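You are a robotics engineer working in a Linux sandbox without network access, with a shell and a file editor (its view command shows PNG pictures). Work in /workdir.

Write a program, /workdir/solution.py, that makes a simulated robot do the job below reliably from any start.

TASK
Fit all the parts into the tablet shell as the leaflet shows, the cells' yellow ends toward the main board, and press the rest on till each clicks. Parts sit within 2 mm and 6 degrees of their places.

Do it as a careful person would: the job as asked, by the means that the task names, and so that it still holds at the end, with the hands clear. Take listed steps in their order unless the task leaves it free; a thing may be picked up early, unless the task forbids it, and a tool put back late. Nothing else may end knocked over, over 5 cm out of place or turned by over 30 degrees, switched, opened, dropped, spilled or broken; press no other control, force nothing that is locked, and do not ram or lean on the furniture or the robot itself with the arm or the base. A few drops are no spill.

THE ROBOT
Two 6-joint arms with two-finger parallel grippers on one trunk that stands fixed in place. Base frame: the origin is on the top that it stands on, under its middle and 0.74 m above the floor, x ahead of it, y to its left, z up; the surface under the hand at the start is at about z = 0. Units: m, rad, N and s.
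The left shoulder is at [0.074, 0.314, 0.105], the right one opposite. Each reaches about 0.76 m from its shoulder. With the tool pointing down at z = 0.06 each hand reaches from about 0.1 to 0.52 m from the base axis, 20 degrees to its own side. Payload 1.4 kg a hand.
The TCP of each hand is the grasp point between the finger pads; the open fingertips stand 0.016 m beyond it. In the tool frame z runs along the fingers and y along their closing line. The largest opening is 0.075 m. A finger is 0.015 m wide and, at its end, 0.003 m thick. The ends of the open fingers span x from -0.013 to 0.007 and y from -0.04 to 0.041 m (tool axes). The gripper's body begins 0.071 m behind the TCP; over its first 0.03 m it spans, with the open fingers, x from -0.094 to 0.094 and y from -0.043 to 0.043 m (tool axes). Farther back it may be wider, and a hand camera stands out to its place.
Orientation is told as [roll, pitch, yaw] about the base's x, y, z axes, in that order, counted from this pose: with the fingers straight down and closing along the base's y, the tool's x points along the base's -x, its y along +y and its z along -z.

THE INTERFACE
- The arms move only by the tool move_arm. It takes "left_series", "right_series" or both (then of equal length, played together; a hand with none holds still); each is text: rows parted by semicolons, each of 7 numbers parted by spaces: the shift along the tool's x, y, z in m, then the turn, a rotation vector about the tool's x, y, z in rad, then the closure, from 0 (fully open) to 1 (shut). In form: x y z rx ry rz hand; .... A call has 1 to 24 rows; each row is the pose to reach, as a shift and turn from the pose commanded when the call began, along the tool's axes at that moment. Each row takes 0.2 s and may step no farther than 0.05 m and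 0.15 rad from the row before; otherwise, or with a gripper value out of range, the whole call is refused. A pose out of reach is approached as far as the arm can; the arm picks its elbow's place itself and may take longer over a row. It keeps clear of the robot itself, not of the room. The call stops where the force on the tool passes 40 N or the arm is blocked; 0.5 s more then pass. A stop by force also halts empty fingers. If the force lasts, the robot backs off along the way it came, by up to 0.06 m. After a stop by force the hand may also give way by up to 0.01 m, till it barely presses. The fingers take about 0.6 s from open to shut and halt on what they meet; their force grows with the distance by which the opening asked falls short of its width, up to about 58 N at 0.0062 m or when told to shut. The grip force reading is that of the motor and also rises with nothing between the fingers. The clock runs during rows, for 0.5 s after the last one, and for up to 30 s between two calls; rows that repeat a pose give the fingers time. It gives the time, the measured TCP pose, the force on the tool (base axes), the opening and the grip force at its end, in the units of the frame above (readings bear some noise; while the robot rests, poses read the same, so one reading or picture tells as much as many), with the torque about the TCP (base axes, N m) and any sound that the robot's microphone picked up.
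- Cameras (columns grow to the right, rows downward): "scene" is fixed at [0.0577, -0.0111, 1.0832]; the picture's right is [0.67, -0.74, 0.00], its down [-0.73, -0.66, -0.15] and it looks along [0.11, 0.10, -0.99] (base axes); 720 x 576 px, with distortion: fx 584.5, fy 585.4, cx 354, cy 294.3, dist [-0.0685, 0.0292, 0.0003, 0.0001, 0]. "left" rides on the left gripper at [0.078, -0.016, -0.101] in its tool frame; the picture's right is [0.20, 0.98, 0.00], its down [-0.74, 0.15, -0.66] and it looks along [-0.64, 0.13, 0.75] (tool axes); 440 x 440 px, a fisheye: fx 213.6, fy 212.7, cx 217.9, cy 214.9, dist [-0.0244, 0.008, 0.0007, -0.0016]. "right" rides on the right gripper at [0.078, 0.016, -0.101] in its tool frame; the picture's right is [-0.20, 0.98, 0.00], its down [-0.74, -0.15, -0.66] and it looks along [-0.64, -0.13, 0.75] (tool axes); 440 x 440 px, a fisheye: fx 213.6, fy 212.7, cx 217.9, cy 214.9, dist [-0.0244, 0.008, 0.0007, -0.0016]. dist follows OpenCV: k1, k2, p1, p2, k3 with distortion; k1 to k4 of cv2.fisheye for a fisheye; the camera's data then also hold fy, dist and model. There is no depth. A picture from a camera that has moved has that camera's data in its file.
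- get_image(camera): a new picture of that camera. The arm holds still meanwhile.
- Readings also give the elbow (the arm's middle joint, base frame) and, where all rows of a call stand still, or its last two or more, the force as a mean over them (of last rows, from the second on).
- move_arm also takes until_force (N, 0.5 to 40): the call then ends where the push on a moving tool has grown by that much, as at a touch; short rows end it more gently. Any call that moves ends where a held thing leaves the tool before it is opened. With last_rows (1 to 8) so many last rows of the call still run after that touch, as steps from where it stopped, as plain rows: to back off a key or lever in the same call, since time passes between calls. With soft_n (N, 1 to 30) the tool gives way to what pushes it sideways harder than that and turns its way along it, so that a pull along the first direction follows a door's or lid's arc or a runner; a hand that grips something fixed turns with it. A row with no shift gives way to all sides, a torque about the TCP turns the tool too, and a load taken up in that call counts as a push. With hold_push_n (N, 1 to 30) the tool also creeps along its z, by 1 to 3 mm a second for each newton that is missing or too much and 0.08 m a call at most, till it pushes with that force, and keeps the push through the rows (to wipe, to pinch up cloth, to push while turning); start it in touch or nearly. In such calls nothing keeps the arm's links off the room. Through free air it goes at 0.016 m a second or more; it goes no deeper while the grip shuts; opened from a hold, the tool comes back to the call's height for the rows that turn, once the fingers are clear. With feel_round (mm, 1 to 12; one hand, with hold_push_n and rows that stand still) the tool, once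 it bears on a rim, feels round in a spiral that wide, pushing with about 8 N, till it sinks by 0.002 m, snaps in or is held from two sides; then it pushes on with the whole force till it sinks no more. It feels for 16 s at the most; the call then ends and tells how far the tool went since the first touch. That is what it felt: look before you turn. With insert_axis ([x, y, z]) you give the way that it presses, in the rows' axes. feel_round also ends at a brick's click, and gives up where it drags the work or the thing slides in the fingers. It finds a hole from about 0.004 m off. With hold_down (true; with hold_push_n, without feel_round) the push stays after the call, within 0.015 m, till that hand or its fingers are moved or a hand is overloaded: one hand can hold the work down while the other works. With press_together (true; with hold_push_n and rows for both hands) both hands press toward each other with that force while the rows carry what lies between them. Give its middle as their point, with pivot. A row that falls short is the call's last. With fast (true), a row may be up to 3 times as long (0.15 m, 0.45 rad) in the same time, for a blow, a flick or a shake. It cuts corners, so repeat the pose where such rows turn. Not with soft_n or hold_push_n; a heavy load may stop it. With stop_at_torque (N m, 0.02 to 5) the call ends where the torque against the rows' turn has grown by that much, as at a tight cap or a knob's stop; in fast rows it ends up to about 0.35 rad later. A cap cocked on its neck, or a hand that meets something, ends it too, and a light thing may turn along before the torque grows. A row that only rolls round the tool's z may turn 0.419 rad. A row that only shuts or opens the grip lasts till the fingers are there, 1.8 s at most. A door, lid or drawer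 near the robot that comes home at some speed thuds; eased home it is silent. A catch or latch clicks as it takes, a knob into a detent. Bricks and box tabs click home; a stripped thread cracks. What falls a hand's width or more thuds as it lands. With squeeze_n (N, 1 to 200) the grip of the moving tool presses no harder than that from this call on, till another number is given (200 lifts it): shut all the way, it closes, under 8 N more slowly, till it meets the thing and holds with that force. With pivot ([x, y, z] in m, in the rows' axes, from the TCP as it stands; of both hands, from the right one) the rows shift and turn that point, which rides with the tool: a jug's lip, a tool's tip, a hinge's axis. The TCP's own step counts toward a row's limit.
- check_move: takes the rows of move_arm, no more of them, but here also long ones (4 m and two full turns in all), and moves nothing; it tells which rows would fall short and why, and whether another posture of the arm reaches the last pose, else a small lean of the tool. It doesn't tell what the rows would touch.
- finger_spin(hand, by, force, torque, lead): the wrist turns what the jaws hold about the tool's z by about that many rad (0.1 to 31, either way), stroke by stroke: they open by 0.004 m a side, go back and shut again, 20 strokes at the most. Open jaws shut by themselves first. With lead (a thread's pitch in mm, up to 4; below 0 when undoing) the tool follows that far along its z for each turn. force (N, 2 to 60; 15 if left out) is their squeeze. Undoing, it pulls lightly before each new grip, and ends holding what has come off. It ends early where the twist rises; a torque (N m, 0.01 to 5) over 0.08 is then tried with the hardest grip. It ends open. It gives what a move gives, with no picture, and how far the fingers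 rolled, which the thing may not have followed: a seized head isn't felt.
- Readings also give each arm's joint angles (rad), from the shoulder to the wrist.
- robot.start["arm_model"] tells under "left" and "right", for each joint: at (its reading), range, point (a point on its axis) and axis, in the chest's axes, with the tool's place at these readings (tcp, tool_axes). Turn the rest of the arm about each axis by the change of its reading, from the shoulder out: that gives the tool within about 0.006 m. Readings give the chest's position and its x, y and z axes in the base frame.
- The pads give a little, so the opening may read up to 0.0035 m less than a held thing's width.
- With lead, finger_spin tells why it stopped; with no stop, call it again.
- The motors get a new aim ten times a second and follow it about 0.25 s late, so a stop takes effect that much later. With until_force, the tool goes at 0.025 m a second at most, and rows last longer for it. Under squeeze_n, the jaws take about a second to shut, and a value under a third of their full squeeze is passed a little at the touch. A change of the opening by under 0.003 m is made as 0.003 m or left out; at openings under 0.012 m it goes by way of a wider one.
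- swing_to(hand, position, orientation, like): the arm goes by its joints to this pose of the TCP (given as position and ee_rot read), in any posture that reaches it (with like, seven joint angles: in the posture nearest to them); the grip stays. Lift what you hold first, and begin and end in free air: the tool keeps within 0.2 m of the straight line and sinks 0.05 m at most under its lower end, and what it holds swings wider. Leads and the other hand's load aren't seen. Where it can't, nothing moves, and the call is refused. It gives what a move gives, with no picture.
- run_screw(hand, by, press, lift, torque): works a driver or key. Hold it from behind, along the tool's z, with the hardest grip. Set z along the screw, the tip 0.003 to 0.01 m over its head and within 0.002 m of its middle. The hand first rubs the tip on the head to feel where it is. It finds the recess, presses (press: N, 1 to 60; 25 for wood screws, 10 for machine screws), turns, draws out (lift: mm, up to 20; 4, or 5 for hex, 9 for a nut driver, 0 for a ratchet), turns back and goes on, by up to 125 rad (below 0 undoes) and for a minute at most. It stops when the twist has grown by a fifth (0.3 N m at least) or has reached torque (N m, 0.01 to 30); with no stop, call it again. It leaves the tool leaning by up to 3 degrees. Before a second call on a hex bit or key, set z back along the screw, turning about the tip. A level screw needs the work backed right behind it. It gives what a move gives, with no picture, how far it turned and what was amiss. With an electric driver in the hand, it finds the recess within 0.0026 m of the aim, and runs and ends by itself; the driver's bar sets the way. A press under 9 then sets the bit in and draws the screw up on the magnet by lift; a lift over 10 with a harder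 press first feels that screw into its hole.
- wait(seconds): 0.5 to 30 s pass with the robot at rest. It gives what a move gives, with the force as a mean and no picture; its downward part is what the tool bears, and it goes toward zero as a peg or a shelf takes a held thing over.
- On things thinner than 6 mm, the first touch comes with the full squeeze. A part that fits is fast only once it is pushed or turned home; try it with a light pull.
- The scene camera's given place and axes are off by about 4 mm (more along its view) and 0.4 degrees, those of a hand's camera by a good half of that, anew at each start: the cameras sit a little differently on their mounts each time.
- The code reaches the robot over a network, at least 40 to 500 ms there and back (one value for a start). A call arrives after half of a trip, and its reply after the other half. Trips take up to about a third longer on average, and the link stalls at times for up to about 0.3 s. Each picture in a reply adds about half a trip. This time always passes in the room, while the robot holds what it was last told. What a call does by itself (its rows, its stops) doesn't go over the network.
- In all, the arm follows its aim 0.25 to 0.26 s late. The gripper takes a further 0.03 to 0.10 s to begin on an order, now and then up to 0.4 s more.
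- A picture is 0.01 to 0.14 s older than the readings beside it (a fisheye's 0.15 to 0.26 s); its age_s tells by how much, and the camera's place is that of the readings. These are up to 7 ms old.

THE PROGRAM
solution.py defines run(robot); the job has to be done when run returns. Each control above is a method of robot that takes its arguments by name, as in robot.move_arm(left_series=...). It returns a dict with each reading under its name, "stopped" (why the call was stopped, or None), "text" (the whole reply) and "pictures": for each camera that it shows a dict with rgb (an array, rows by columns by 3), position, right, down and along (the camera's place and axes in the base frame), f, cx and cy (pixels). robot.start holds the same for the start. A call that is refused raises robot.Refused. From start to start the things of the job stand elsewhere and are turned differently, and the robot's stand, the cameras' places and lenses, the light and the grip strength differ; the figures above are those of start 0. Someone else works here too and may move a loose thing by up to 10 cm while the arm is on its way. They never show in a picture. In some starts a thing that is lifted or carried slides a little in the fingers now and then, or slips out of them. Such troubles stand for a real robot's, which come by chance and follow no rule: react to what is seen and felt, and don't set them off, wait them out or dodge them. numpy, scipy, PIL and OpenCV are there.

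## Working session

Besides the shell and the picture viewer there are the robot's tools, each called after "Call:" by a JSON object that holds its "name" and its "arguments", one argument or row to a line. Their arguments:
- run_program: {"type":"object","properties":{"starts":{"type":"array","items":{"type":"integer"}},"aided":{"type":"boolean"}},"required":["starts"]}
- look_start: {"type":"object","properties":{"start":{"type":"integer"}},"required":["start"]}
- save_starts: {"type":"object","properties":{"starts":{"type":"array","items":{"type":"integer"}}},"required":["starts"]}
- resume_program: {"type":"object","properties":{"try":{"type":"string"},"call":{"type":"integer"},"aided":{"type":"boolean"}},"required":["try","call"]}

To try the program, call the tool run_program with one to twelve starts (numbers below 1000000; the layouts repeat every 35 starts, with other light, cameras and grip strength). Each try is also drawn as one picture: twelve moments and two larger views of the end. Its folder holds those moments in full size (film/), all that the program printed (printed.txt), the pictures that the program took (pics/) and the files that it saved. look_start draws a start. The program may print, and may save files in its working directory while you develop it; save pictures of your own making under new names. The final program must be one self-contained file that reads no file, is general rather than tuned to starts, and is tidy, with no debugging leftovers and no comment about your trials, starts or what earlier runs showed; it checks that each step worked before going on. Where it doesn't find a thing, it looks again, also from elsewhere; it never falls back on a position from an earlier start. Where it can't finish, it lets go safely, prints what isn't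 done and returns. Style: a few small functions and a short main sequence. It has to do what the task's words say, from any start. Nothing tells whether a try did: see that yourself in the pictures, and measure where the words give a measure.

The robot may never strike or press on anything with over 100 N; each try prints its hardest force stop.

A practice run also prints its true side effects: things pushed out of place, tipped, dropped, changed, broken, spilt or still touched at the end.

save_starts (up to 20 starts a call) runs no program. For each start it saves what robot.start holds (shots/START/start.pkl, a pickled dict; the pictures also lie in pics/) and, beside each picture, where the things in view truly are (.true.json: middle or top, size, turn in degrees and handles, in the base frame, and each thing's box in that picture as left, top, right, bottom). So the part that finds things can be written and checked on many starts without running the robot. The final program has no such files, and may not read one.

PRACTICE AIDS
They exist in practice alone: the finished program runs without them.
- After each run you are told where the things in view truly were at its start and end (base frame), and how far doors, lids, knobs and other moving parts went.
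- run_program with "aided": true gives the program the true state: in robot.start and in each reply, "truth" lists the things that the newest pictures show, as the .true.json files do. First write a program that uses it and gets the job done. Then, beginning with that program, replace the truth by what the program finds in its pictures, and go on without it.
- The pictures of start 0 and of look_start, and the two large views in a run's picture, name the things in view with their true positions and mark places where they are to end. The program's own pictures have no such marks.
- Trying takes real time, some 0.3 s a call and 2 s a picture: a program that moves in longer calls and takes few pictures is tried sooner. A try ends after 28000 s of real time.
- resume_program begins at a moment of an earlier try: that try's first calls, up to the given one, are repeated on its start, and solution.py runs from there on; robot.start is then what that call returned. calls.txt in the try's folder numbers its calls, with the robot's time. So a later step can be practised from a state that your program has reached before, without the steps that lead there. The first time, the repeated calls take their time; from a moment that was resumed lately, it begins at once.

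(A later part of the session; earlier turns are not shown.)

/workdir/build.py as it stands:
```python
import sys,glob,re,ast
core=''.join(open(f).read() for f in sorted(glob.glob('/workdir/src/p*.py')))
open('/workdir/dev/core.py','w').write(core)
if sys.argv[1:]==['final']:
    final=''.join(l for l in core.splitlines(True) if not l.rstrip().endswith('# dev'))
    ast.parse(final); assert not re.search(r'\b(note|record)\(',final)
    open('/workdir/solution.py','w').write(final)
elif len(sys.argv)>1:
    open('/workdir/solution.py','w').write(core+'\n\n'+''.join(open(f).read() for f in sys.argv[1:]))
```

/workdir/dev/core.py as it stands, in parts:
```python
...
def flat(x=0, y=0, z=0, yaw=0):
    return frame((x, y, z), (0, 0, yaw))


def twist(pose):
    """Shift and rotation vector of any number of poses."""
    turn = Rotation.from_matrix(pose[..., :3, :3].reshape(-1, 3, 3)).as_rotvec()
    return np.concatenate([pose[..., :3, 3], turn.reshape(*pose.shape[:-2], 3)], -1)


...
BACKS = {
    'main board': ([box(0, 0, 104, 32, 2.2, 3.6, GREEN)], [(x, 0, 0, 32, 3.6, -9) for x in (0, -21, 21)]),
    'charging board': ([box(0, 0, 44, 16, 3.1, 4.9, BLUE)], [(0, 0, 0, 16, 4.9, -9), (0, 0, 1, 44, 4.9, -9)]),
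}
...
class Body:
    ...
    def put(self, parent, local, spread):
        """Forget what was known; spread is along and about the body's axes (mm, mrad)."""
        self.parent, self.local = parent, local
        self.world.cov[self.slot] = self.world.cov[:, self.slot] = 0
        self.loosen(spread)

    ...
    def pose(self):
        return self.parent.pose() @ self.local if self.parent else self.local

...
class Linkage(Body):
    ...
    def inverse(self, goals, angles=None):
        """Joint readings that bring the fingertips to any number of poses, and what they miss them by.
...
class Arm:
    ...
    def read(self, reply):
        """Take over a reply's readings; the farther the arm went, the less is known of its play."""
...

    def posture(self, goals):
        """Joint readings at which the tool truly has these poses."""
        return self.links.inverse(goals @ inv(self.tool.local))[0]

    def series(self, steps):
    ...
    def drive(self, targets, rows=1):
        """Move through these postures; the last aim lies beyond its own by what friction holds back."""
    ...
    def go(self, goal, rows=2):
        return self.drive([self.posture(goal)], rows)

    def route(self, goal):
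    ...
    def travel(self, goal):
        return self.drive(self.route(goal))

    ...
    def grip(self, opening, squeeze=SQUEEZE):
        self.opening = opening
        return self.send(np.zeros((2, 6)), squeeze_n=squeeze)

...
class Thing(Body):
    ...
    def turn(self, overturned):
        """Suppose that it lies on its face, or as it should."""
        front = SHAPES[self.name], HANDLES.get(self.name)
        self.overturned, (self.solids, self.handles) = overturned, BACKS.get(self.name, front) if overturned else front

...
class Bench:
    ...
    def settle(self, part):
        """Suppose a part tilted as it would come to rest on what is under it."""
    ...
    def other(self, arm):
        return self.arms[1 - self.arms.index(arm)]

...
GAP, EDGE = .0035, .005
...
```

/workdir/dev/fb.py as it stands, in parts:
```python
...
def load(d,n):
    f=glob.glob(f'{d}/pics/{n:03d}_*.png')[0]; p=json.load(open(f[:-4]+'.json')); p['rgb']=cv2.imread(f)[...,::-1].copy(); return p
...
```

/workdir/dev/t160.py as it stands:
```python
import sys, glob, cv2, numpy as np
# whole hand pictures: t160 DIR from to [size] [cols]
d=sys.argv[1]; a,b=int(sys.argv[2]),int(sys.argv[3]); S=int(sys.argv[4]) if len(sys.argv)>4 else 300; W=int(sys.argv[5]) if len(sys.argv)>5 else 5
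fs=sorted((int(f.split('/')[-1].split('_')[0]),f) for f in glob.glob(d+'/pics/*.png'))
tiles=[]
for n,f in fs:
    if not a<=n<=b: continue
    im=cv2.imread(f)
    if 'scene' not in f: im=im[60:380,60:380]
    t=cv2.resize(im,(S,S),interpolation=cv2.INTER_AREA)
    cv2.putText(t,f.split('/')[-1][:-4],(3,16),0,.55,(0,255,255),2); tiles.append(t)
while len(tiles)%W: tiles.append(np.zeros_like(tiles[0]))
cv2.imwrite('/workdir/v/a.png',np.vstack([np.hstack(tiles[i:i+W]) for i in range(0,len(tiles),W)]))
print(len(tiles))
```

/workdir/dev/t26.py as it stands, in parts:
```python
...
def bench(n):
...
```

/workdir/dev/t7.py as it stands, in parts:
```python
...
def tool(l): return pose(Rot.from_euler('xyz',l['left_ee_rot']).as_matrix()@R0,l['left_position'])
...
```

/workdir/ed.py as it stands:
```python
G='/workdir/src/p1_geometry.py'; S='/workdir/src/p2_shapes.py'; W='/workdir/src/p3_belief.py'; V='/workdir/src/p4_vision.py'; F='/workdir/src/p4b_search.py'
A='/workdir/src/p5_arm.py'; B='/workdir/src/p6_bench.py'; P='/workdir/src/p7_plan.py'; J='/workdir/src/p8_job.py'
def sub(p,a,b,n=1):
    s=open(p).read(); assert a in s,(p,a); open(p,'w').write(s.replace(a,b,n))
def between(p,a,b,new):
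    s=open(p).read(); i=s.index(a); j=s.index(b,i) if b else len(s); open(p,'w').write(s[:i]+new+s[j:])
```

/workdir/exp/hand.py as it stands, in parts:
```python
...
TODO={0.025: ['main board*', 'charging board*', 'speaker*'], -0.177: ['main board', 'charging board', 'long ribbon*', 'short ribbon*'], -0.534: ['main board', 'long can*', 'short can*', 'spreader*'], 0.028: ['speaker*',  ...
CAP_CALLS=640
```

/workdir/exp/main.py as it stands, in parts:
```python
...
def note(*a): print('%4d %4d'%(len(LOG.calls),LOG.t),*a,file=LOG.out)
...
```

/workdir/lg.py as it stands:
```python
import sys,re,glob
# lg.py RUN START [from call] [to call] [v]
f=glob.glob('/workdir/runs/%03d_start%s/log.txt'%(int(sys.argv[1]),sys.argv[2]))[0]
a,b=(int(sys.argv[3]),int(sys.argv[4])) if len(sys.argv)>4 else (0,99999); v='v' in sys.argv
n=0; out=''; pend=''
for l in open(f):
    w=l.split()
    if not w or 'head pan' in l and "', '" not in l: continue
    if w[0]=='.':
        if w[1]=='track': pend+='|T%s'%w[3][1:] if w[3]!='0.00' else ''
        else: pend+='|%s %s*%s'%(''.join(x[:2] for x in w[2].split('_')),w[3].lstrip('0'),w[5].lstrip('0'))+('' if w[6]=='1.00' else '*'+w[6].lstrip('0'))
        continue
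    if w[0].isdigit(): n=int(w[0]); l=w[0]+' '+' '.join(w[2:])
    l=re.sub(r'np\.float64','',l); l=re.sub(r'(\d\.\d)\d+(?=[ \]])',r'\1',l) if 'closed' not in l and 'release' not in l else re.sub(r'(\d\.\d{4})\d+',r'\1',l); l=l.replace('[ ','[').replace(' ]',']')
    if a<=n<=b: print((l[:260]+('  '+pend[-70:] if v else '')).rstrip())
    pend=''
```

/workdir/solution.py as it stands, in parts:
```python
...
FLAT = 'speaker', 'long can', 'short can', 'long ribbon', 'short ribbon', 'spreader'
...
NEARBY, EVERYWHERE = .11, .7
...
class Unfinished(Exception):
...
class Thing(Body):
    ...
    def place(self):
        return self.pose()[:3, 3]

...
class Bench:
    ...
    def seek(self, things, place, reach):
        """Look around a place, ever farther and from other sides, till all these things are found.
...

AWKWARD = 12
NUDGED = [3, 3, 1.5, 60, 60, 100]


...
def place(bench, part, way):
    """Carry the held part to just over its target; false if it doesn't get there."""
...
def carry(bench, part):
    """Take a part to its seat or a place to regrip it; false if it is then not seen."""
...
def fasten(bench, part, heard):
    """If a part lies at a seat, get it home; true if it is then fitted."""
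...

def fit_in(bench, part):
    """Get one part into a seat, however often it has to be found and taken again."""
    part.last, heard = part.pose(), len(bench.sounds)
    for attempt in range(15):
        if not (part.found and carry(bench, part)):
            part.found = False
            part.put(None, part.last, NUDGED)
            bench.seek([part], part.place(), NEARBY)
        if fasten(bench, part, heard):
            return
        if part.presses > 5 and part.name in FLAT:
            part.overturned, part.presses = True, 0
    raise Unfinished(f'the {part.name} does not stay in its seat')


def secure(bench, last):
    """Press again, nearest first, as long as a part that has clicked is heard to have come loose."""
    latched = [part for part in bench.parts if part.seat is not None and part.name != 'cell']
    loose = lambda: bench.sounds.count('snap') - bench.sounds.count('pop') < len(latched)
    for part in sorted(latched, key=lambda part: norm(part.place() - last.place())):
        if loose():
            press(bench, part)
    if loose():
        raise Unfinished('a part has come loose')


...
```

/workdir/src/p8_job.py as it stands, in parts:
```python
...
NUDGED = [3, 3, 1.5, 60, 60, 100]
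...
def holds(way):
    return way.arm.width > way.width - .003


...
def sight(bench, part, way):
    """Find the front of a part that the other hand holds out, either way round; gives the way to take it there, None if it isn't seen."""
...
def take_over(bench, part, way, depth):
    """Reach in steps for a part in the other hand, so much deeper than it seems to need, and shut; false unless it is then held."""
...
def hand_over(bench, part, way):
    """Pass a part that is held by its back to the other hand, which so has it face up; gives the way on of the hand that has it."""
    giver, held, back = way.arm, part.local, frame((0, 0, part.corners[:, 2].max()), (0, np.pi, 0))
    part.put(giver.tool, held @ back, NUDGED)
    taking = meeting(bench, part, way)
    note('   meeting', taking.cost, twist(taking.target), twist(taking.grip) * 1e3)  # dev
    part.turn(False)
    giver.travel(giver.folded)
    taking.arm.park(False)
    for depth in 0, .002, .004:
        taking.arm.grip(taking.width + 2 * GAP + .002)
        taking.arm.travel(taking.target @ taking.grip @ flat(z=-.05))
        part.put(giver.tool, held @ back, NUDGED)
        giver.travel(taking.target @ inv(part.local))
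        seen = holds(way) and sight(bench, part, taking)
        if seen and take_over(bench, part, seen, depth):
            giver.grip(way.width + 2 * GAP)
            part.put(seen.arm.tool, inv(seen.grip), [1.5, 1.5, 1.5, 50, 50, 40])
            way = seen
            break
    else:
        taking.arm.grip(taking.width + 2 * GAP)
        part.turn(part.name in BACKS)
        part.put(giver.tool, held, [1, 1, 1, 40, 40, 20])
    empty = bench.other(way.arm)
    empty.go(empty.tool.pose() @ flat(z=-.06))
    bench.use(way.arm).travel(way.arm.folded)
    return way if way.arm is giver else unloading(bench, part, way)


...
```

```bash
cd /workdir && python3 dev/t160.py runs/064_start423 428 462 300 5; python3 - <<'E'
import pickle
calls,fits=pickle.load(open(f'/workdir/runs/064_start423/log.pkl','rb'))
for k in range(419,434):
    c=calls[k]; print(k+1,c[0],c[2].get('left_position'),c[2].get('left_ee_rot'),c[2].get('left_grip_width'))
for f in fits:
    if 428<=f[1]['call']<=462 and f[0]=='match': print(f[1]['call'],f[4],['%.2f'%x for x in f[5]]) if f[5][0]*f[5][2]>.3 else 0
E
```

```text
15
420 move_arm [0.3222, 0.0047, 0.183] [1.976, -1.511, 2.665] 0.0195
421 move_arm [0.3223, 0.0046, 0.183] [1.969, -1.51, 2.672] 0.0195
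422 move_arm [0.32, 0.008, 0.13] [-1.124, -1.365, -0.457] 0.0195
423 move_arm [0.3219, 0.0018, 0.1821] [1.911, -1.515, 2.731] 0.0
424 swing_to [0.3216, 0.0017, 0.182] [1.907, -1.517, 2.735] 0.0
425 move_arm [0.3217, 0.0017, 0.182] [1.907, -1.517, 2.735] 0.0
426 move_arm [0.3217, 0.0017, 0.182] [1.907, -1.517, 2.735] 0.0
427 move_arm [0.2787, 0.2559, 0.1467] [-0.246, -0.272, -0.098] 0.0
428 move_arm [0.2557, 0.3029, 0.1575] [0.012, 0.028, -0.024] 0.0
429 check_move None None None
430 move_arm [0.2556, 0.3035, 0.1574] [0.01, 0.026, -0.021] 0.0321
431 move_arm [0.2536, 0.3029, 0.1788] [0.014, -0.098, -0.024] 0.0321
432 get_image None None None
433 check_move None None None
434 move_arm [0.2951, 0.3234, 0.1088] [0.017, -0.145, -0.031] 0.0746
435 speaker ['0.44', '58.00', '1.00', '1.00', '321.48', '220.45']
435 speaker ['0.34', '57.00', '1.00', '0.89', '316.40', '220.74']
438 speaker ['0.44', '60.00', '1.00', '1.00', '309.53', '221.10']
441 speaker ['0.57', '39.00', '0.84', '0.02', '312.55', '164.75']
441 speaker ['0.45', '55.00', '0.72', '0.00', '257.21', '194.50']
444 speaker ['0.48', '68.00', '1.00', '0.74', '307.34', '221.97']
444 speaker ['0.47', '63.00', '1.00', '0.73', '307.77', '221.95']
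444 speaker ['0.75', '35.00', '0.69', '0.35', '368.04', '219.42']
447 speaker ['0.60', '56.00', '0.73', '0.00', '368.15', '157.54']
447 speaker ['0.48', '60.00', '0.91', '0.00', '388.08', '189.02']
447 speaker ['0.65', '51.00', '0.95', '0.00', '365.77', '188.91']
450 speaker ['0.44', '54.00', '0.98', '0.28', '303.77', '220.41']
450 speaker ['0.73', '36.00', '0.98', '0.00', '269.07', '187.10']
450 speaker ['0.44', '51.00', '0.88', '0.00', '318.80', '199.85']
453 speaker ['0.46', '66.00', '1.00', '0.74', '308.61', '218.81']
453 speaker ['0.42', '58.00', '0.72', '0.00', '380.11', '153.85']
453 speaker ['0.71', '50.00', '0.73', '0.06', '385.54', '187.95']
456 speaker ['0.47', '18.00', '0.95', '0.00', '366.47', '188.61']
456 speaker ['0.53', '46.00', '0.81', '0.00', '269.00', '294.43']
456 speaker ['0.67', '66.00', '0.90', '0.04', '271.30', '188.53']
459 speaker ['0.87', '30.00', '0.96', '0.04', '281.26', '375.58']
462 speaker ['0.35', '42.00', '1.00', '0.84', '321.11', '227.60']
462 speaker ['0.77', '38.00', '0.96', '1.00', '95.26', '124.35']
462 speaker ['0.65', '36.00', '0.96', '1.00', '94.50', '122.25']
```

View /workdir/v/a.png

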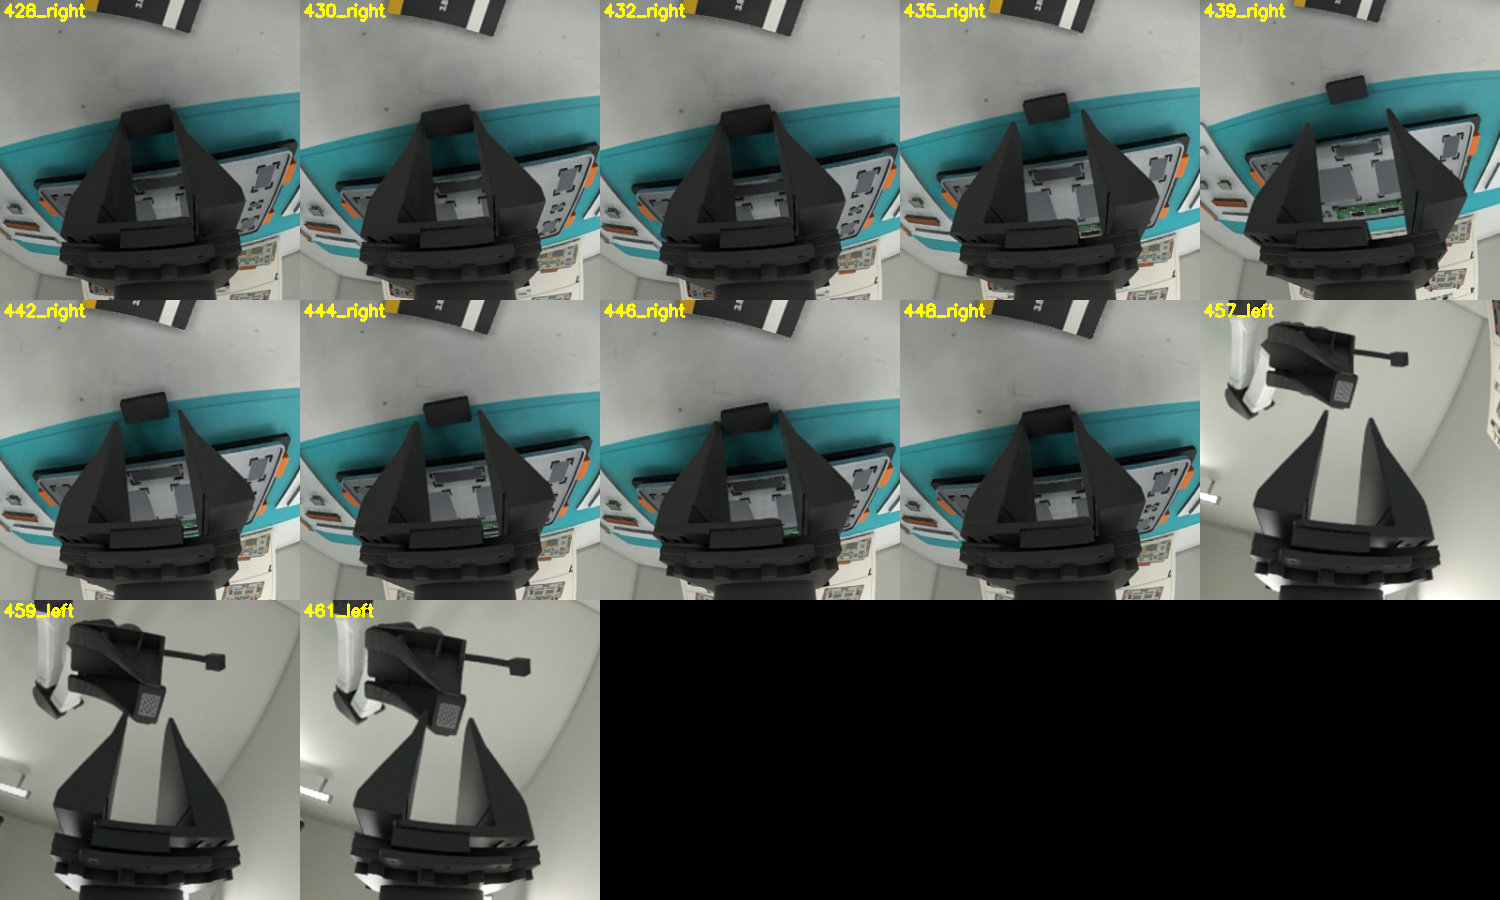

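```bash
cd /workdir && python3 - <<'E'
import pickle
for s,a,b in (423,418,426),(420,386,394),(423,213,218),(418,276,281):
  calls,fits=pickle.load(open(f'/workdir/runs/064_start{s}/log.pkl','rb'))
  for k in range(a,b):
    c=calls[k]; r=c[2]; print(k+1,c[0],[(x[:5],len(v.split(';'))) for x,v in c[1].items() if 'series' in x],'L',r.get('left_position'),r.get('left_grip_width'),r.get('left_contact_force'),'R',r.get('right_position'),r.get('right_grip_width'),r.get('right_contact_force'),r.get('stopped'))
  print()
E
```

```text
419 get_image [] L None None None R None None None None
420 move_arm [('left_', 2)] L [0.3222, 0.0047, 0.183] 0.0195 [-0.7, 1.8, -0.7] R [0.3224, -0.0159, 0.1744] 0.0335 [-0.2, -0.7, 0.8] None
421 move_arm [('right', 2)] L [0.3223, 0.0046, 0.183] 0.0195 [-1.1, -0.1, 0.5] R [0.3224, -0.0152, 0.1745] 0.0414 [-0.3, -0.8, 0.1] None
422 move_arm [('right', 24)] L [0.32, 0.008, 0.13] 0.0195 [1.6, -4.2, -7.4] R [0.3132, -0.0166, 0.1403] 0.0414 [-1.1, 4.9, 15.2] None
423 move_arm [('right', 24)] L [0.3219, 0.0018, 0.1821] 0.0 [-0.1, -0.4, 0.0] R [0.2683, -0.0537, 0.0895] 0.0414 [0.2, -0.1, -0.5] stopped in row 7 (left hand): the held thing left the tool; the commanded pose is now the measured one
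424 swing_to [] L [0.3216, 0.0017, 0.182] 0.0 [0.5, 0.0, -0.6] R [0.2679, -0.0535, 0.0897] 0.0414 [0.6, 0.9, 0.4] None
425 move_arm [('right', 17)] L [0.3217, 0.0017, 0.182] 0.0 [0.8, 0.9, -1.2] R [0.2512, -0.3006, 0.1581] 0.0414 [0.6, 0.3, 0.2] None
426 move_arm [('right', 16)] L [0.3217, 0.0017, 0.182] 0.0 [0.5, -0.3, -0.6] R [0.4399, -0.2976, 0.4958] 0.0414 [-0.1, -0.8, -2.1] None

387 get_image [] L None None None R None None None None
388 move_arm [('left_', 2)] L [0.2513, 0.0096, 0.1871] 0.0194 [-1.1, 1.4, 0.6] R [0.2672, -0.0148, 0.174] 0.0335 [-0.2, -0.9, 1.1] None
389 move_arm [('right', 2)] L [0.2513, 0.0096, 0.1871] 0.0194 [-0.2, 0.5, 0.7] R [0.267, -0.0147, 0.174] 0.0413 [1.1, -0.7, -0.4] None
390 move_arm [('right', 2)] L [0.2513, 0.0096, 0.1871] 0.0194 [-1.1, 0.9, 0.8] R [0.2667, -0.0748, 0.1797] 0.0413 [0.8, 0.3, 0.3] None
391 move_arm [('right', 24)] L [0.2513, 0.0095, 0.1871] 0.0194 [-0.8, 0.3, -0.3] R [0.2555, -0.3061, 0.1586] 0.0413 [-2.2, 0.4, -1.7] None
392 move_arm [('right', 16)] L [0.2513, 0.0095, 0.1871] 0.0194 [-0.2, 0.5, 1.1] R [0.4376, -0.2987, 0.4995] 0.0413 [0.1, -1.0, 3.2] None
393 move_arm [('left_', 24)] L [0.2781, 0.2058, 0.1592] 0.0194 [-0.6, -0.3, 0.0] R [0.4377, -0.2985, 0.4996] 0.0413 [-0.2, -0.1, 0.4] None
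394 move_arm [('left_', 7)] L [0.2666, 0.2928, 0.1559] 0.0194 [-0.5, 0.2, 0.5] R [0.4376, -0.2984, 0.4996] 0.0413 [-0.6, -0.3, -0.5] None

214 move_arm [('right', 24)] L [0.2591, 0.3027, 0.1621] 0.0111 [0.1, 0.5, -0.5] R [0.2738, -0.0722, 0.1717] 0.0533 [1.1, -0.1, -1.6] None
215 move_arm [('right', 1)] L [0.2591, 0.3027, 0.1622] 0.0111 [0.1, 0.0, -0.2] R [0.2657, -0.0729, 0.1744] 0.0533 [-0.1, -0.6, 1.3] None
216 move_arm [('left_', 24)] L [0.3094, 0.1396, 0.1743] 0.0 [-0.9, 1.4, 0.7] R [0.2656, -0.0729, 0.1748] 0.0533 [0.4, 0.1, 0.5] stopped in row 18 (left hand): the held thing left the tool; the commanded pose is now the measured one
217 swing_to [] L [0.3096, 0.1399, 0.1744] 0.0 [-0.4, 0.2, -0.3] R [0.266, -0.073, 0.1748] 0.0533 [-0.1, -0.2, 0.1] None
218 move_arm [('right', 2)] L [0.3096, 0.1399, 0.1744] 0.0 [0.2, 0.9, 0.2] R [0.266, -0.073, 0.1748] 0.0533 [-0.2, -0.1, -0.3] None

277 move_arm [('left_', 24)] L [0.2532, 0.0644, 0.1874] 0.0213 [1.3, 0.3, -0.9] R [0.2647, -0.3045, 0.1562] 0.011 [-1.1, 0.7, -1.3] None
278 move_arm [('left_', 1)] L [0.2432, 0.064, 0.1878] 0.0213 [1.1, -0.1, 1.0] R [0.2647, -0.3046, 0.1562] 0.011 [-1.8, 0.1, -0.3] None
279 move_arm [('right', 24)] L [0.2431, 0.0639, 0.1878] 0.0213 [0.0, 0.1, 0.0] R [0.3287, -0.0732, 0.1827] 0.0 [0.0, -1.1, 1.3] stopped in row 22 (right hand): the held thing left the tool; the commanded pose is now the measured one
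280 swing_to [] L [0.2435, 0.0641, 0.1878] 0.0213 [1.1, 0.2, -0.7] R [0.3292, -0.0736, 0.1828] 0.0 [-1.3, 0.2, 0.3] None
281 move_arm [('left_', 2)] L [0.2435, 0.0641, 0.1878] 0.0213 [-0.1, -0.3, -0.3] R [0.3292, -0.0736, 0.1828] 0.0 [0.2, 0.6, 0.7] None
```

```bash
cd /workdir && PYTHONPATH=. python3 - <<'E'
from ed import *
sub(A,"""    def posture(self, goals):
        \"\"\"Joint readings at which the tool truly has these poses.\"\"\"
        return self.links.inverse(goals @ inv(self.tool.local))[0]
""","""    def posture(self, goals, like=None):
        \"\"\"Joint readings at which the tool truly has these poses.\"\"\"
        return self.links.inverse(goals @ inv(self.tool.local), like)[0]
""")
sub(A,"""        return self.drive([self.posture(goal)], rows)
""","""        near = norm(twist(inv(self.tool.pose()) @ goal) / np.repeat([.1, .5], 3)) < 1
        return self.drive([self.posture(goal, self.links.angles if near else None)], rows)
""")
between(J,"    for depth in 0, .002, .004:\n        taking.arm.grip","    empty = bench.other(way.arm)","""    for depth in 0, .002, .004:
        taking.arm.grip(taking.width + 2 * GAP + .002)
        taking.arm.travel(taking.target @ taking.grip @ flat(z=-.05))
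        part.put(giver.tool, held @ back, NUDGED)
        if holds(way):
            giver.travel(taking.target @ inv(part.local))
        seen = holds(way) and sight(bench, part, taking)
        if seen and take_over(bench, part, seen, depth):
            giver.grip(way.width + 2 * GAP)
            part.put(seen.arm.tool, inv(seen.grip), [1.5, 1.5, 1.5, 50, 50, 40])
            way = seen
            break
    else:
        taking.arm.grip(taking.width + 2 * GAP)
        part.turn(part.name in BACKS)
        part.put(giver.tool, held, [1, 1, 1, 40, 40, 20])
    if not holds(way):
        bench.settle(part)
""")
E
sed -n '/^def hand_over/,/^def carry/p' src/p8_job.py
python3 - <<'E'
import re
s=open('/workdir/exp/hand.py').read()
s=re.sub(r"TODO=.*","TODO={0.025: ['charging board*', 'speaker*'], -0.177: ['speaker*', 'charging board*'], -0.534: ['speaker*', 'charging board*'], 0.028: ['speaker*', 'charging board*'], -0.064: ['charging board*', 'speaker*']}",s).replace('CAP_CALLS=640','CAP_CALLS=270')
open('/workdir/exp/hand.py','w').write(s)
E
python3 build.py exp/main.py exp/hand.py
```

```text
def hand_over(bench, part, way):
    """Pass a part that is held by its back to the other hand, which so has it face up; gives the way on of the hand that has it."""
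    giver, held, back = way.arm, part.local, frame((0, 0, part.corners[:, 2].max()), (0, np.pi, 0))
    part.put(giver.tool, held @ back, NUDGED)
    taking = meeting(bench, part, way)
    note('   meeting', taking.cost, twist(taking.target), twist(taking.grip) * 1e3)  # dev
    part.turn(False)
    giver.travel(giver.folded)
    taking.arm.park(False)
    for depth in 0, .002, .004:
        taking.arm.grip(taking.width + 2 * GAP + .002)
        taking.arm.travel(taking.target @ taking.grip @ flat(z=-.05))
        part.put(giver.tool, held @ back, NUDGED)
        if holds(way):
            giver.travel(taking.target @ inv(part.local))
        seen = holds(way) and sight(bench, part, taking)
        if seen and take_over(bench, part, seen, depth):
            giver.grip(way.width + 2 * GAP)
            part.put(seen.arm.tool, inv(seen.grip), [1.5, 1.5, 1.5, 50, 50, 40])
            way = seen
            break
    else:
        taking.arm.grip(taking.width + 2 * GAP)
        part.turn(part.name in BACKS)
        part.put(giver.tool, held, [1, 1, 1, 40, 40, 20])
    if not holds(way):
        bench.settle(part)
    empty = bench.other(way.arm)
    empty.go(empty.tool.pose() @ flat(z=-.06))
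    bench.use(way.arm).travel(way.arm.folded)
    return way if way.arm is giver else unloading(bench, part, way)


def carry(bench, part):
```

Call:
{"name": "run_program", "arguments": {
  "starts": [423,425,418],
  "aided": true
}}

```text
start 423: the program ran to its end; ended at 426 s after 271 calls; force stops 0; side effects: tb speaker0 is still touched; picture: runs/065_start423/film.png
truly, at the start (base frame, m): battery cell middle [0.507, 0.432, 0.002], turned 119.0 degrees; battery cell middle [0.098, 0.112, 0.002], turned 153.0 degrees; main board middle [0.431, 0.08, 0.005], turned -51.0 degrees; short ribbon middle [0.212, -0.185, 0.013], turned -94.0 degrees; short ribbon middle [0.209, -0.229, 0.013], turned -94.0 degrees; speaker box middle [0.282, 0.421, 0.015], turned -95.0 degrees; speaker box middle [0.278, 0.377, 0.015], turned -95.0 degrees; speaker box middle [0.275, 0.333, 0.015], turned -95.0 degrees; speaker box middle [0.271, 0.289, 0.015], turned -95.0 degrees; large camera middle [0.207, 0.361, 0.015], turned -95.0 degrees; small camera middle [0.203, 0.311, 0.015], turned -95.0 degrees; vibration motor middle [0.211, 0.411, 0.014], turned -95.0 degrees; charging board middle [0.216, -0.12, 0.014], turned 86.0 degrees; long ribbon middle [0.343, -0.242, 0.013], turned -94.0 degrees; long shield can middle [0.28, -0.177, 0.013], turned -94.0 degrees; short shield can middle [0.284, -0.117, 0.013], turned -94.0 degrees
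truly, at the end (base frame, m): battery cell middle [0.507, 0.432, 0.002], turned 119.0 degrees; battery cell middle [0.098, 0.112, 0.002], turned 153.0 degrees; main board middle [0.431, 0.08, 0.005], turned -51.0 degrees; short ribbon middle [0.212, -0.185, 0.013], turned -94.0 degrees; short ribbon middle [0.209, -0.229, 0.013], turned -94.0 degrees; speaker box middle [0.266, -0.01, 0.026], turned -90.0 degrees; speaker box middle [0.278, 0.377, 0.015], turned -95.0 degrees; speaker box middle [0.275, 0.333, 0.015], turned -95.0 degrees; speaker box middle [0.271, 0.289, 0.015], turned -95.0 degrees; charging board middle [0.248, 0.09, 0.02], turned -90.0 degrees; long ribbon middle [0.343, -0.242, 0.013], turned -94.0 degrees; long shield can middle [0.28, -0.177, 0.013], turned -94.0 degrees; short shield can middle [0.284, -0.117, 0.013], turned -94.0 degrees; copper heat spreader middle [0.332, -0.15, 0.013], turned -94.0 degrees; parts board middle [0.293, -0.172, 0.006], turned -94.0 degrees; leaflet middle [0.594, 0.083, 0.133], turned -90.0 degrees

start 425: the program ran to its end; ended at 451 s after 271 calls; force stops 0; side effects: tb dock is still touched; picture: runs/065_start425/film.png
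truly, at the start (base frame, m): battery cell middle [0.384, -0.037, 0.005], turned -31.0 degrees; battery cell middle [0.483, -0.129, 0.002], turned -32.0 degrees; main board middle [0.136, -0.611, 0.002], turned 101.0 degrees; short ribbon middle [0.275, -0.703, 0.013], turned -88.0 degrees; short ribbon middle [0.276, -0.747, 0.013], turned -88.0 degrees; speaker box middle [0.26, -0.044, 0.015], turned -107.0 degrees; speaker box middle [0.246, -0.086, 0.015], turned -107.0 degrees; speaker box middle [0.233, -0.128, 0.015], turned -107.0 degrees; speaker box middle [0.22, -0.17, 0.015], turned -107.0 degrees; large camera middle [0.173, -0.086, 0.015], turned -107.0 degrees; small camera middle [0.158, -0.134, 0.015], turned -107.0 degrees; vibration motor middle [0.188, -0.038, 0.014], turned -107.0 degrees; charging board middle [0.273, -0.637, 0.014], turned 92.0 degrees; long ribbon middle [0.411, -0.746, 0.013], turned -88.0 degrees; long shield can middle [0.342, -0.687, 0.013], turned -88.0 degrees; short shield can middle [0.34, -0.627, 0.013], turned -88.0 degrees
truly, at the end (base frame, m): battery cell middle [0.384, -0.037, 0.005], turned -31.0 degrees; battery cell middle [0.483, -0.129, 0.002], turned -32.0 degrees; main board middle [0.136, -0.611, 0.002], turned 101.0 degrees; short ribbon middle [0.275, -0.703, 0.013], turned -88.0 degrees; short ribbon middle [0.276, -0.747, 0.013], turned -88.0 degrees; speaker box middle [0.22, -0.17, 0.015], turned -107.0 degrees; large camera middle [0.173, -0.086, 0.015], turned -107.0 degrees; small camera middle [0.158, -0.134, 0.015], turned -107.0 degrees; charging board middle [0.11, -0.048, 0.006], turned 44.0 degrees; long ribbon middle [0.411, -0.746, 0.013], turned -88.0 degrees; long shield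 can middle [0.342, -0.687, 0.013], turned -88.0 degrees; short shield can middle [0.34, -0.627, 0.013], turned -88.0 degrees; copper heat spreader middle [0.391, -0.656, 0.013], turned -88.0 degrees; parts board middle [0.254, -0.112, 0.006], turned -107.0 degrees; blue test lead middle [0.294, 0.06, 0.002]; white test lead middle [0.294, 0.175, 0.002]

start 418: the program ran to its end; ended at 474 s after 271 calls; force stops 0; side effects: none; picture: runs/065_start418/film.png
truly, at the start (base frame, m): battery cell middle [0.492, 0.298, 0.005], turned 152.0 degrees; battery cell middle [0.245, 0.445, 0.006], turned 67.0 degrees; main board middle [0.166, -0.383, 0.002], turned 52.0 degrees; short ribbon middle [0.241, -0.278, 0.013], turned -92.0 degrees; short ribbon middle [0.239, -0.322, 0.013], turned -92.0 degrees; speaker box middle [0.327, 0.31, 0.015], turned -88.0 degrees; speaker box middle [0.329, 0.266, 0.015], turned -88.0 degrees; speaker box middle [0.33, 0.222, 0.015], turned -88.0 degrees; speaker box middle [0.332, 0.178, 0.015], turned -88.0 degrees; large camera middle [0.26, 0.241, 0.015], turned -88.0 degrees; small camera middle [0.261, 0.191, 0.015], turned -88.0 degrees; vibration motor middle [0.258, 0.291, 0.014], turned -88.0 degrees; charging board middle [0.244, -0.212, 0.014], turned 88.0 degrees; long ribbon middle [0.374, -0.332, 0.013], turned -92.0 degrees; long shield can middle [0.309, -0.268, 0.013], turned -92.0 degrees; short shield can middle [0.312, -0.208, 0.013], turned -92.0 degrees
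truly, at the end (base frame, m): battery cell middle [0.492, 0.298, 0.005], turned 152.0 degrees; battery cell middle [0.245, 0.445, 0.006], turned 67.0 degrees; main board middle [0.166, -0.383, 0.002], turned 52.0 degrees; short ribbon middle [0.241, -0.278, 0.013], turned -92.0 degrees; short ribbon middle [0.239, -0.322, 0.013], turned -92.0 degrees; speaker box middle [0.267, 0.089, 0.022], turned -90.0 degrees; speaker box middle [0.329, 0.266, 0.015], turned -88.0 degrees; speaker box middle [0.33, 0.222, 0.015], turned -88.0 degrees; speaker box middle [0.332, 0.178, 0.015], turned -88.0 degrees; large camera middle [0.26, 0.241, 0.015], turned -88.0 degrees; small camera middle [0.261, 0.191, 0.015], turned -88.0 degrees; vibration motor middle [0.258, 0.291, 0.014], turned -88.0 degrees; charging board middle [0.248, -0.01, 0.02], turned -90.0 degrees; long ribbon middle [0.374, -0.332, 0.013], turned -92.0 degrees; long shield can middle [0.309, -0.268, 0.013], turned -92.0 degrees; short shield can middle [0.312, -0.208, 0.013], turned -92.0 degrees
```

```bash
cd /workdir; for s in 423 425 418; do echo "=== $s"; python3 lg.py 65 $s | grep -E "PART|meeting|sight|took|UPSET|DONE|FAIL|OVERT|found (sp|ch)|Error|! move|lies" | cut -c1-150; done
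```

```text
=== 423
18 PART charging board 90
36 meeting 0.7 [0.2 0. 0.1 1.2 1.2 -1.2] [0. 0. -3. 2221.4 -2221.4 -0.]
45 sight 0.8 [6.2 9.7 -3.2 23.7 48.6 3135.4]
62 took 43.3 44.0 16.3
70 UPSET True
81 PART charging board 0
90 found charging board BACK score 0.7 [186.0 86.9 0.5] -89.86245132698133
90 lies [0.1 -62.9 -17.6 71.9 3.2 2.3]
90 PART charging board 1
106 meeting 0.4 [0.2 0. 0.1 -1.2 -1.2 -1.2] [0. 0. -3. 0. 3141.5 0.]
113 sight 0.7 [4.0 -0.9 -9.3 -81.4 43.1 -24.2]
126 took 15.5 16.0 14.6
149 lies [0.8 -0.0 0.6 -9.3 2.2 8.7]
162 DONE charging board [-0.1 -0.0 -0.0 0.0 -0.2 1.4]
162 PART speaker 90
174 meeting 0.4 [0.2 0. 0.1 1.2 1.2 -1.2] [0. 0. -3. 3141.5 -0. 0.]
181 sight 0.6 [6.7 0.7 -6.3 -39.9 -49.9 -44.2]
202 took 33.5 34.0 15.6
210 UPSET True
219 PART speaker 0
235 meeting 0.4 [0.3 0. 0.1 -0. 2.2 2.2] [0. 0. -3. 2221.4 -2221.4 -0.]
242 sight 0.8 [-0.4 8. -8.3 41.8 -53.1 -32.5]
251 took 19.5 20.0 16.0
    if len(s.calls)>CAP_CALLS: raise RuntimeError('call cap')
RuntimeError: call cap
=== 425
12 PART speaker 90
27 meeting 4.4 [0.2 0. 0.1 -1.2 -1.2 -1.2] [0. 0. -3. 0. 3141.5 0.]
34 sight 0.6 [-7.1 19.7 -15.1 -12.7 -22.8 17.2]
43 took 33.5 34.0 14.6
51 UPSET True
61 PART speaker 0
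77 meeting 4.4 [0.2 0. 0.1 -1.2 -1.2 -1.2] [0. 0. -3. 2221.4 -2221.4 -0.]
85 sight 0.8 [-12.3 -6.1 -16.0 -10.9 -22.9 67.4]
96 took 19.4 20.0 15.5
112 lies [-261.4 -160.1 -17.5 -8.9 16.7 -835.0]
112 PART speaker 1
140 lies [-0.1 0.1 1.2 -4.2 0.9 -8.4]
153 DONE speaker [-0.2 0.0 0.0 -0.1 -0.0 -3.0]
153 PART charging board 90
172 meeting 5.2 [0.2 0. 0.1 -1.2 -1.2 -1.2] [0. 0. -3. 2221.4 -2221.4 -0.]
181 sight 0.8 [-3.8 2.1 -11.9 14.4 -7.4 62.6]
194 took 43.5 44.0 14.5
202 UPSET True
211 PART charging board 0
220 found charging board BACK score 0.8 [103.3 -44. 0.3] 40.27327806994403
220 lies [-362.8 -141.4 -17.1 -0.2 -1.1 2281.0]
220 PART charging board 1
235 meeting 4.4 [0.2 0. 0.1 -0. 2.2 2.2] [0. 0. -3. 2221.4 -2221.4 -0.]
242 sight 0.6 [-2.2 -8.9 -13.9 2.1 -4.7 -3060.0]
257 took 43.2 44.0 15.3
    if len(s.calls)>CAP_CALLS: raise RuntimeError('call cap')
RuntimeError: call cap
=== 418
25 PART charging board 90
38 meeting 0.4 [0.2 0. 0.1 -1.2 -1.2 -1.2] [0. 0. -3. 2221.4 -2221.4 -0.]
46 sight 0.7 [9.9 -15.7 -0.5 -103.8 3.8 28.5]
59 took 43.5 44.0 15.2
66 UPSET True
75 PART charging board 0
84 found charging board BACK score 0.7 [184.4 -12.0 -0.1] -86.74249137678235
84 lies [2.9 -63.6 -18.2 -15.5 -5.7 67.3]
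84 PART charging board 1
102 meeting 0.4 [0.2 0. 0.1 1.2 1.2 -1.2] [0. 0. -3. 2221.4 -2221.4 -0.]
110 sight 0.5 [2.4 -2.1 -0.3 -51.1 -0.6 -29.8]
125 took 43.3 44.0 14.9
143 lies [0.1 -0.0 1.1 -11.2 -6.7 8.2]
157 DONE charging board [0.0 0.0 0.0 -0.1 -0.3 3.1]
157 PART speaker 90
176 meeting 0.4 [0.2 0. 0.1 1.2 1.2 -1.2] [0. 0. -3. 3141.5 -0. 0.]
183 sight 0.6 [-0.9 -1.3 -3.1 -24.0 -26.2 -10.3]
192 took 33.4 34.0 15.1
200 UPSET True
209 PART speaker 0
223 meeting 0.4 [0.2 0. 0.1 -1.2 -1.2 -1.2] [0. 0. -3. 2221.4 -2221.4 -0.]
231 sight 0.7 [-1.1 2.4 -1.7 13.7 -56.6 12.0]
244 took 19.5 20.0 15.3
268 lies [-0.2 0.2 0.9 -6.3 -2.2 -2.7]
    if len(s.calls)>CAP_CALLS: raise RuntimeError('call cap')
RuntimeError: call cap
```

```bash
cd /workdir && PYTHONPATH=. python3 - <<'E'
from ed import *
between(J,"def fit_in(bench, part):","def secure(",'''def fit_in(bench, part):
    """Get one part into a seat, however often it has to be found and taken again; a flat one that won't click is turned over."""
    part.last, heard, patience = part.pose(), len(bench.sounds), PRESSES
    for attempt in range(15):
        note('PART', part.name, attempt)  # dev
        if not (part.found and carry(bench, part)):
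            part.found = False
            part.put(None, part.last, NUDGED)
            bench.seek([part], part.place(), NEARBY)
        if fasten(bench, part, heard):
            return
        if part.presses > 4 * PRESSES:
            break
        if part.presses > patience and part.name in FLAT:
            note('   OVERTURNED', part.presses)  # dev
            part.overturned, patience = True, part.presses + PRESSES
    raise Unfinished(f'the {part.name} does not stay in its seat')


''')
sub(J,"AWKWARD = 12\n","AWKWARD = 12\nPRESSES = 5\n")
E
python3 build.py final && mkdir -p bak/src_ctx18_v3 && cp src/*.py bak/src_ctx18_v3/ && cp solution.py bak/final_v3.py && wc -l solution.py && python3 -m pyflakes solution.py; grep -n "#" solution.py | grep -v -- "-----"; grep -n -E "truth|open\(|pickle|print\(" solution.py; python3 -c "import solution"
```

```text
1909 solution.py
113:# In the leaflet's order: the places in the shell, whose x runs to the right and y toward the main board.
129:# The pedestals of the two trays, with the turn (degrees) of what lies on each.
187:# Where a part can be gripped: x, y, quarter turns of the hand, width, top of the gripped sides, lowest fingertip.
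204:# On their faces the boards show a plain back, and are gripped by it; the flat parts then look much as ever.
852:            # Nearly straight, the elbow takes its own place: the aim is then where it went.
1459:            part.nudge(np.eye(6)[5] * np.pi)  # it is the same either way round
1810:        spare = .0015 * (part.name == 'small camera')  # so light a part can spring out of a pinch
1907:        print(f'Stopped, as {trouble}. Not fitted:', ', '.join(part.name for part in bench.parts if part.seat is None))
python3.13: No module named pyflakes
```

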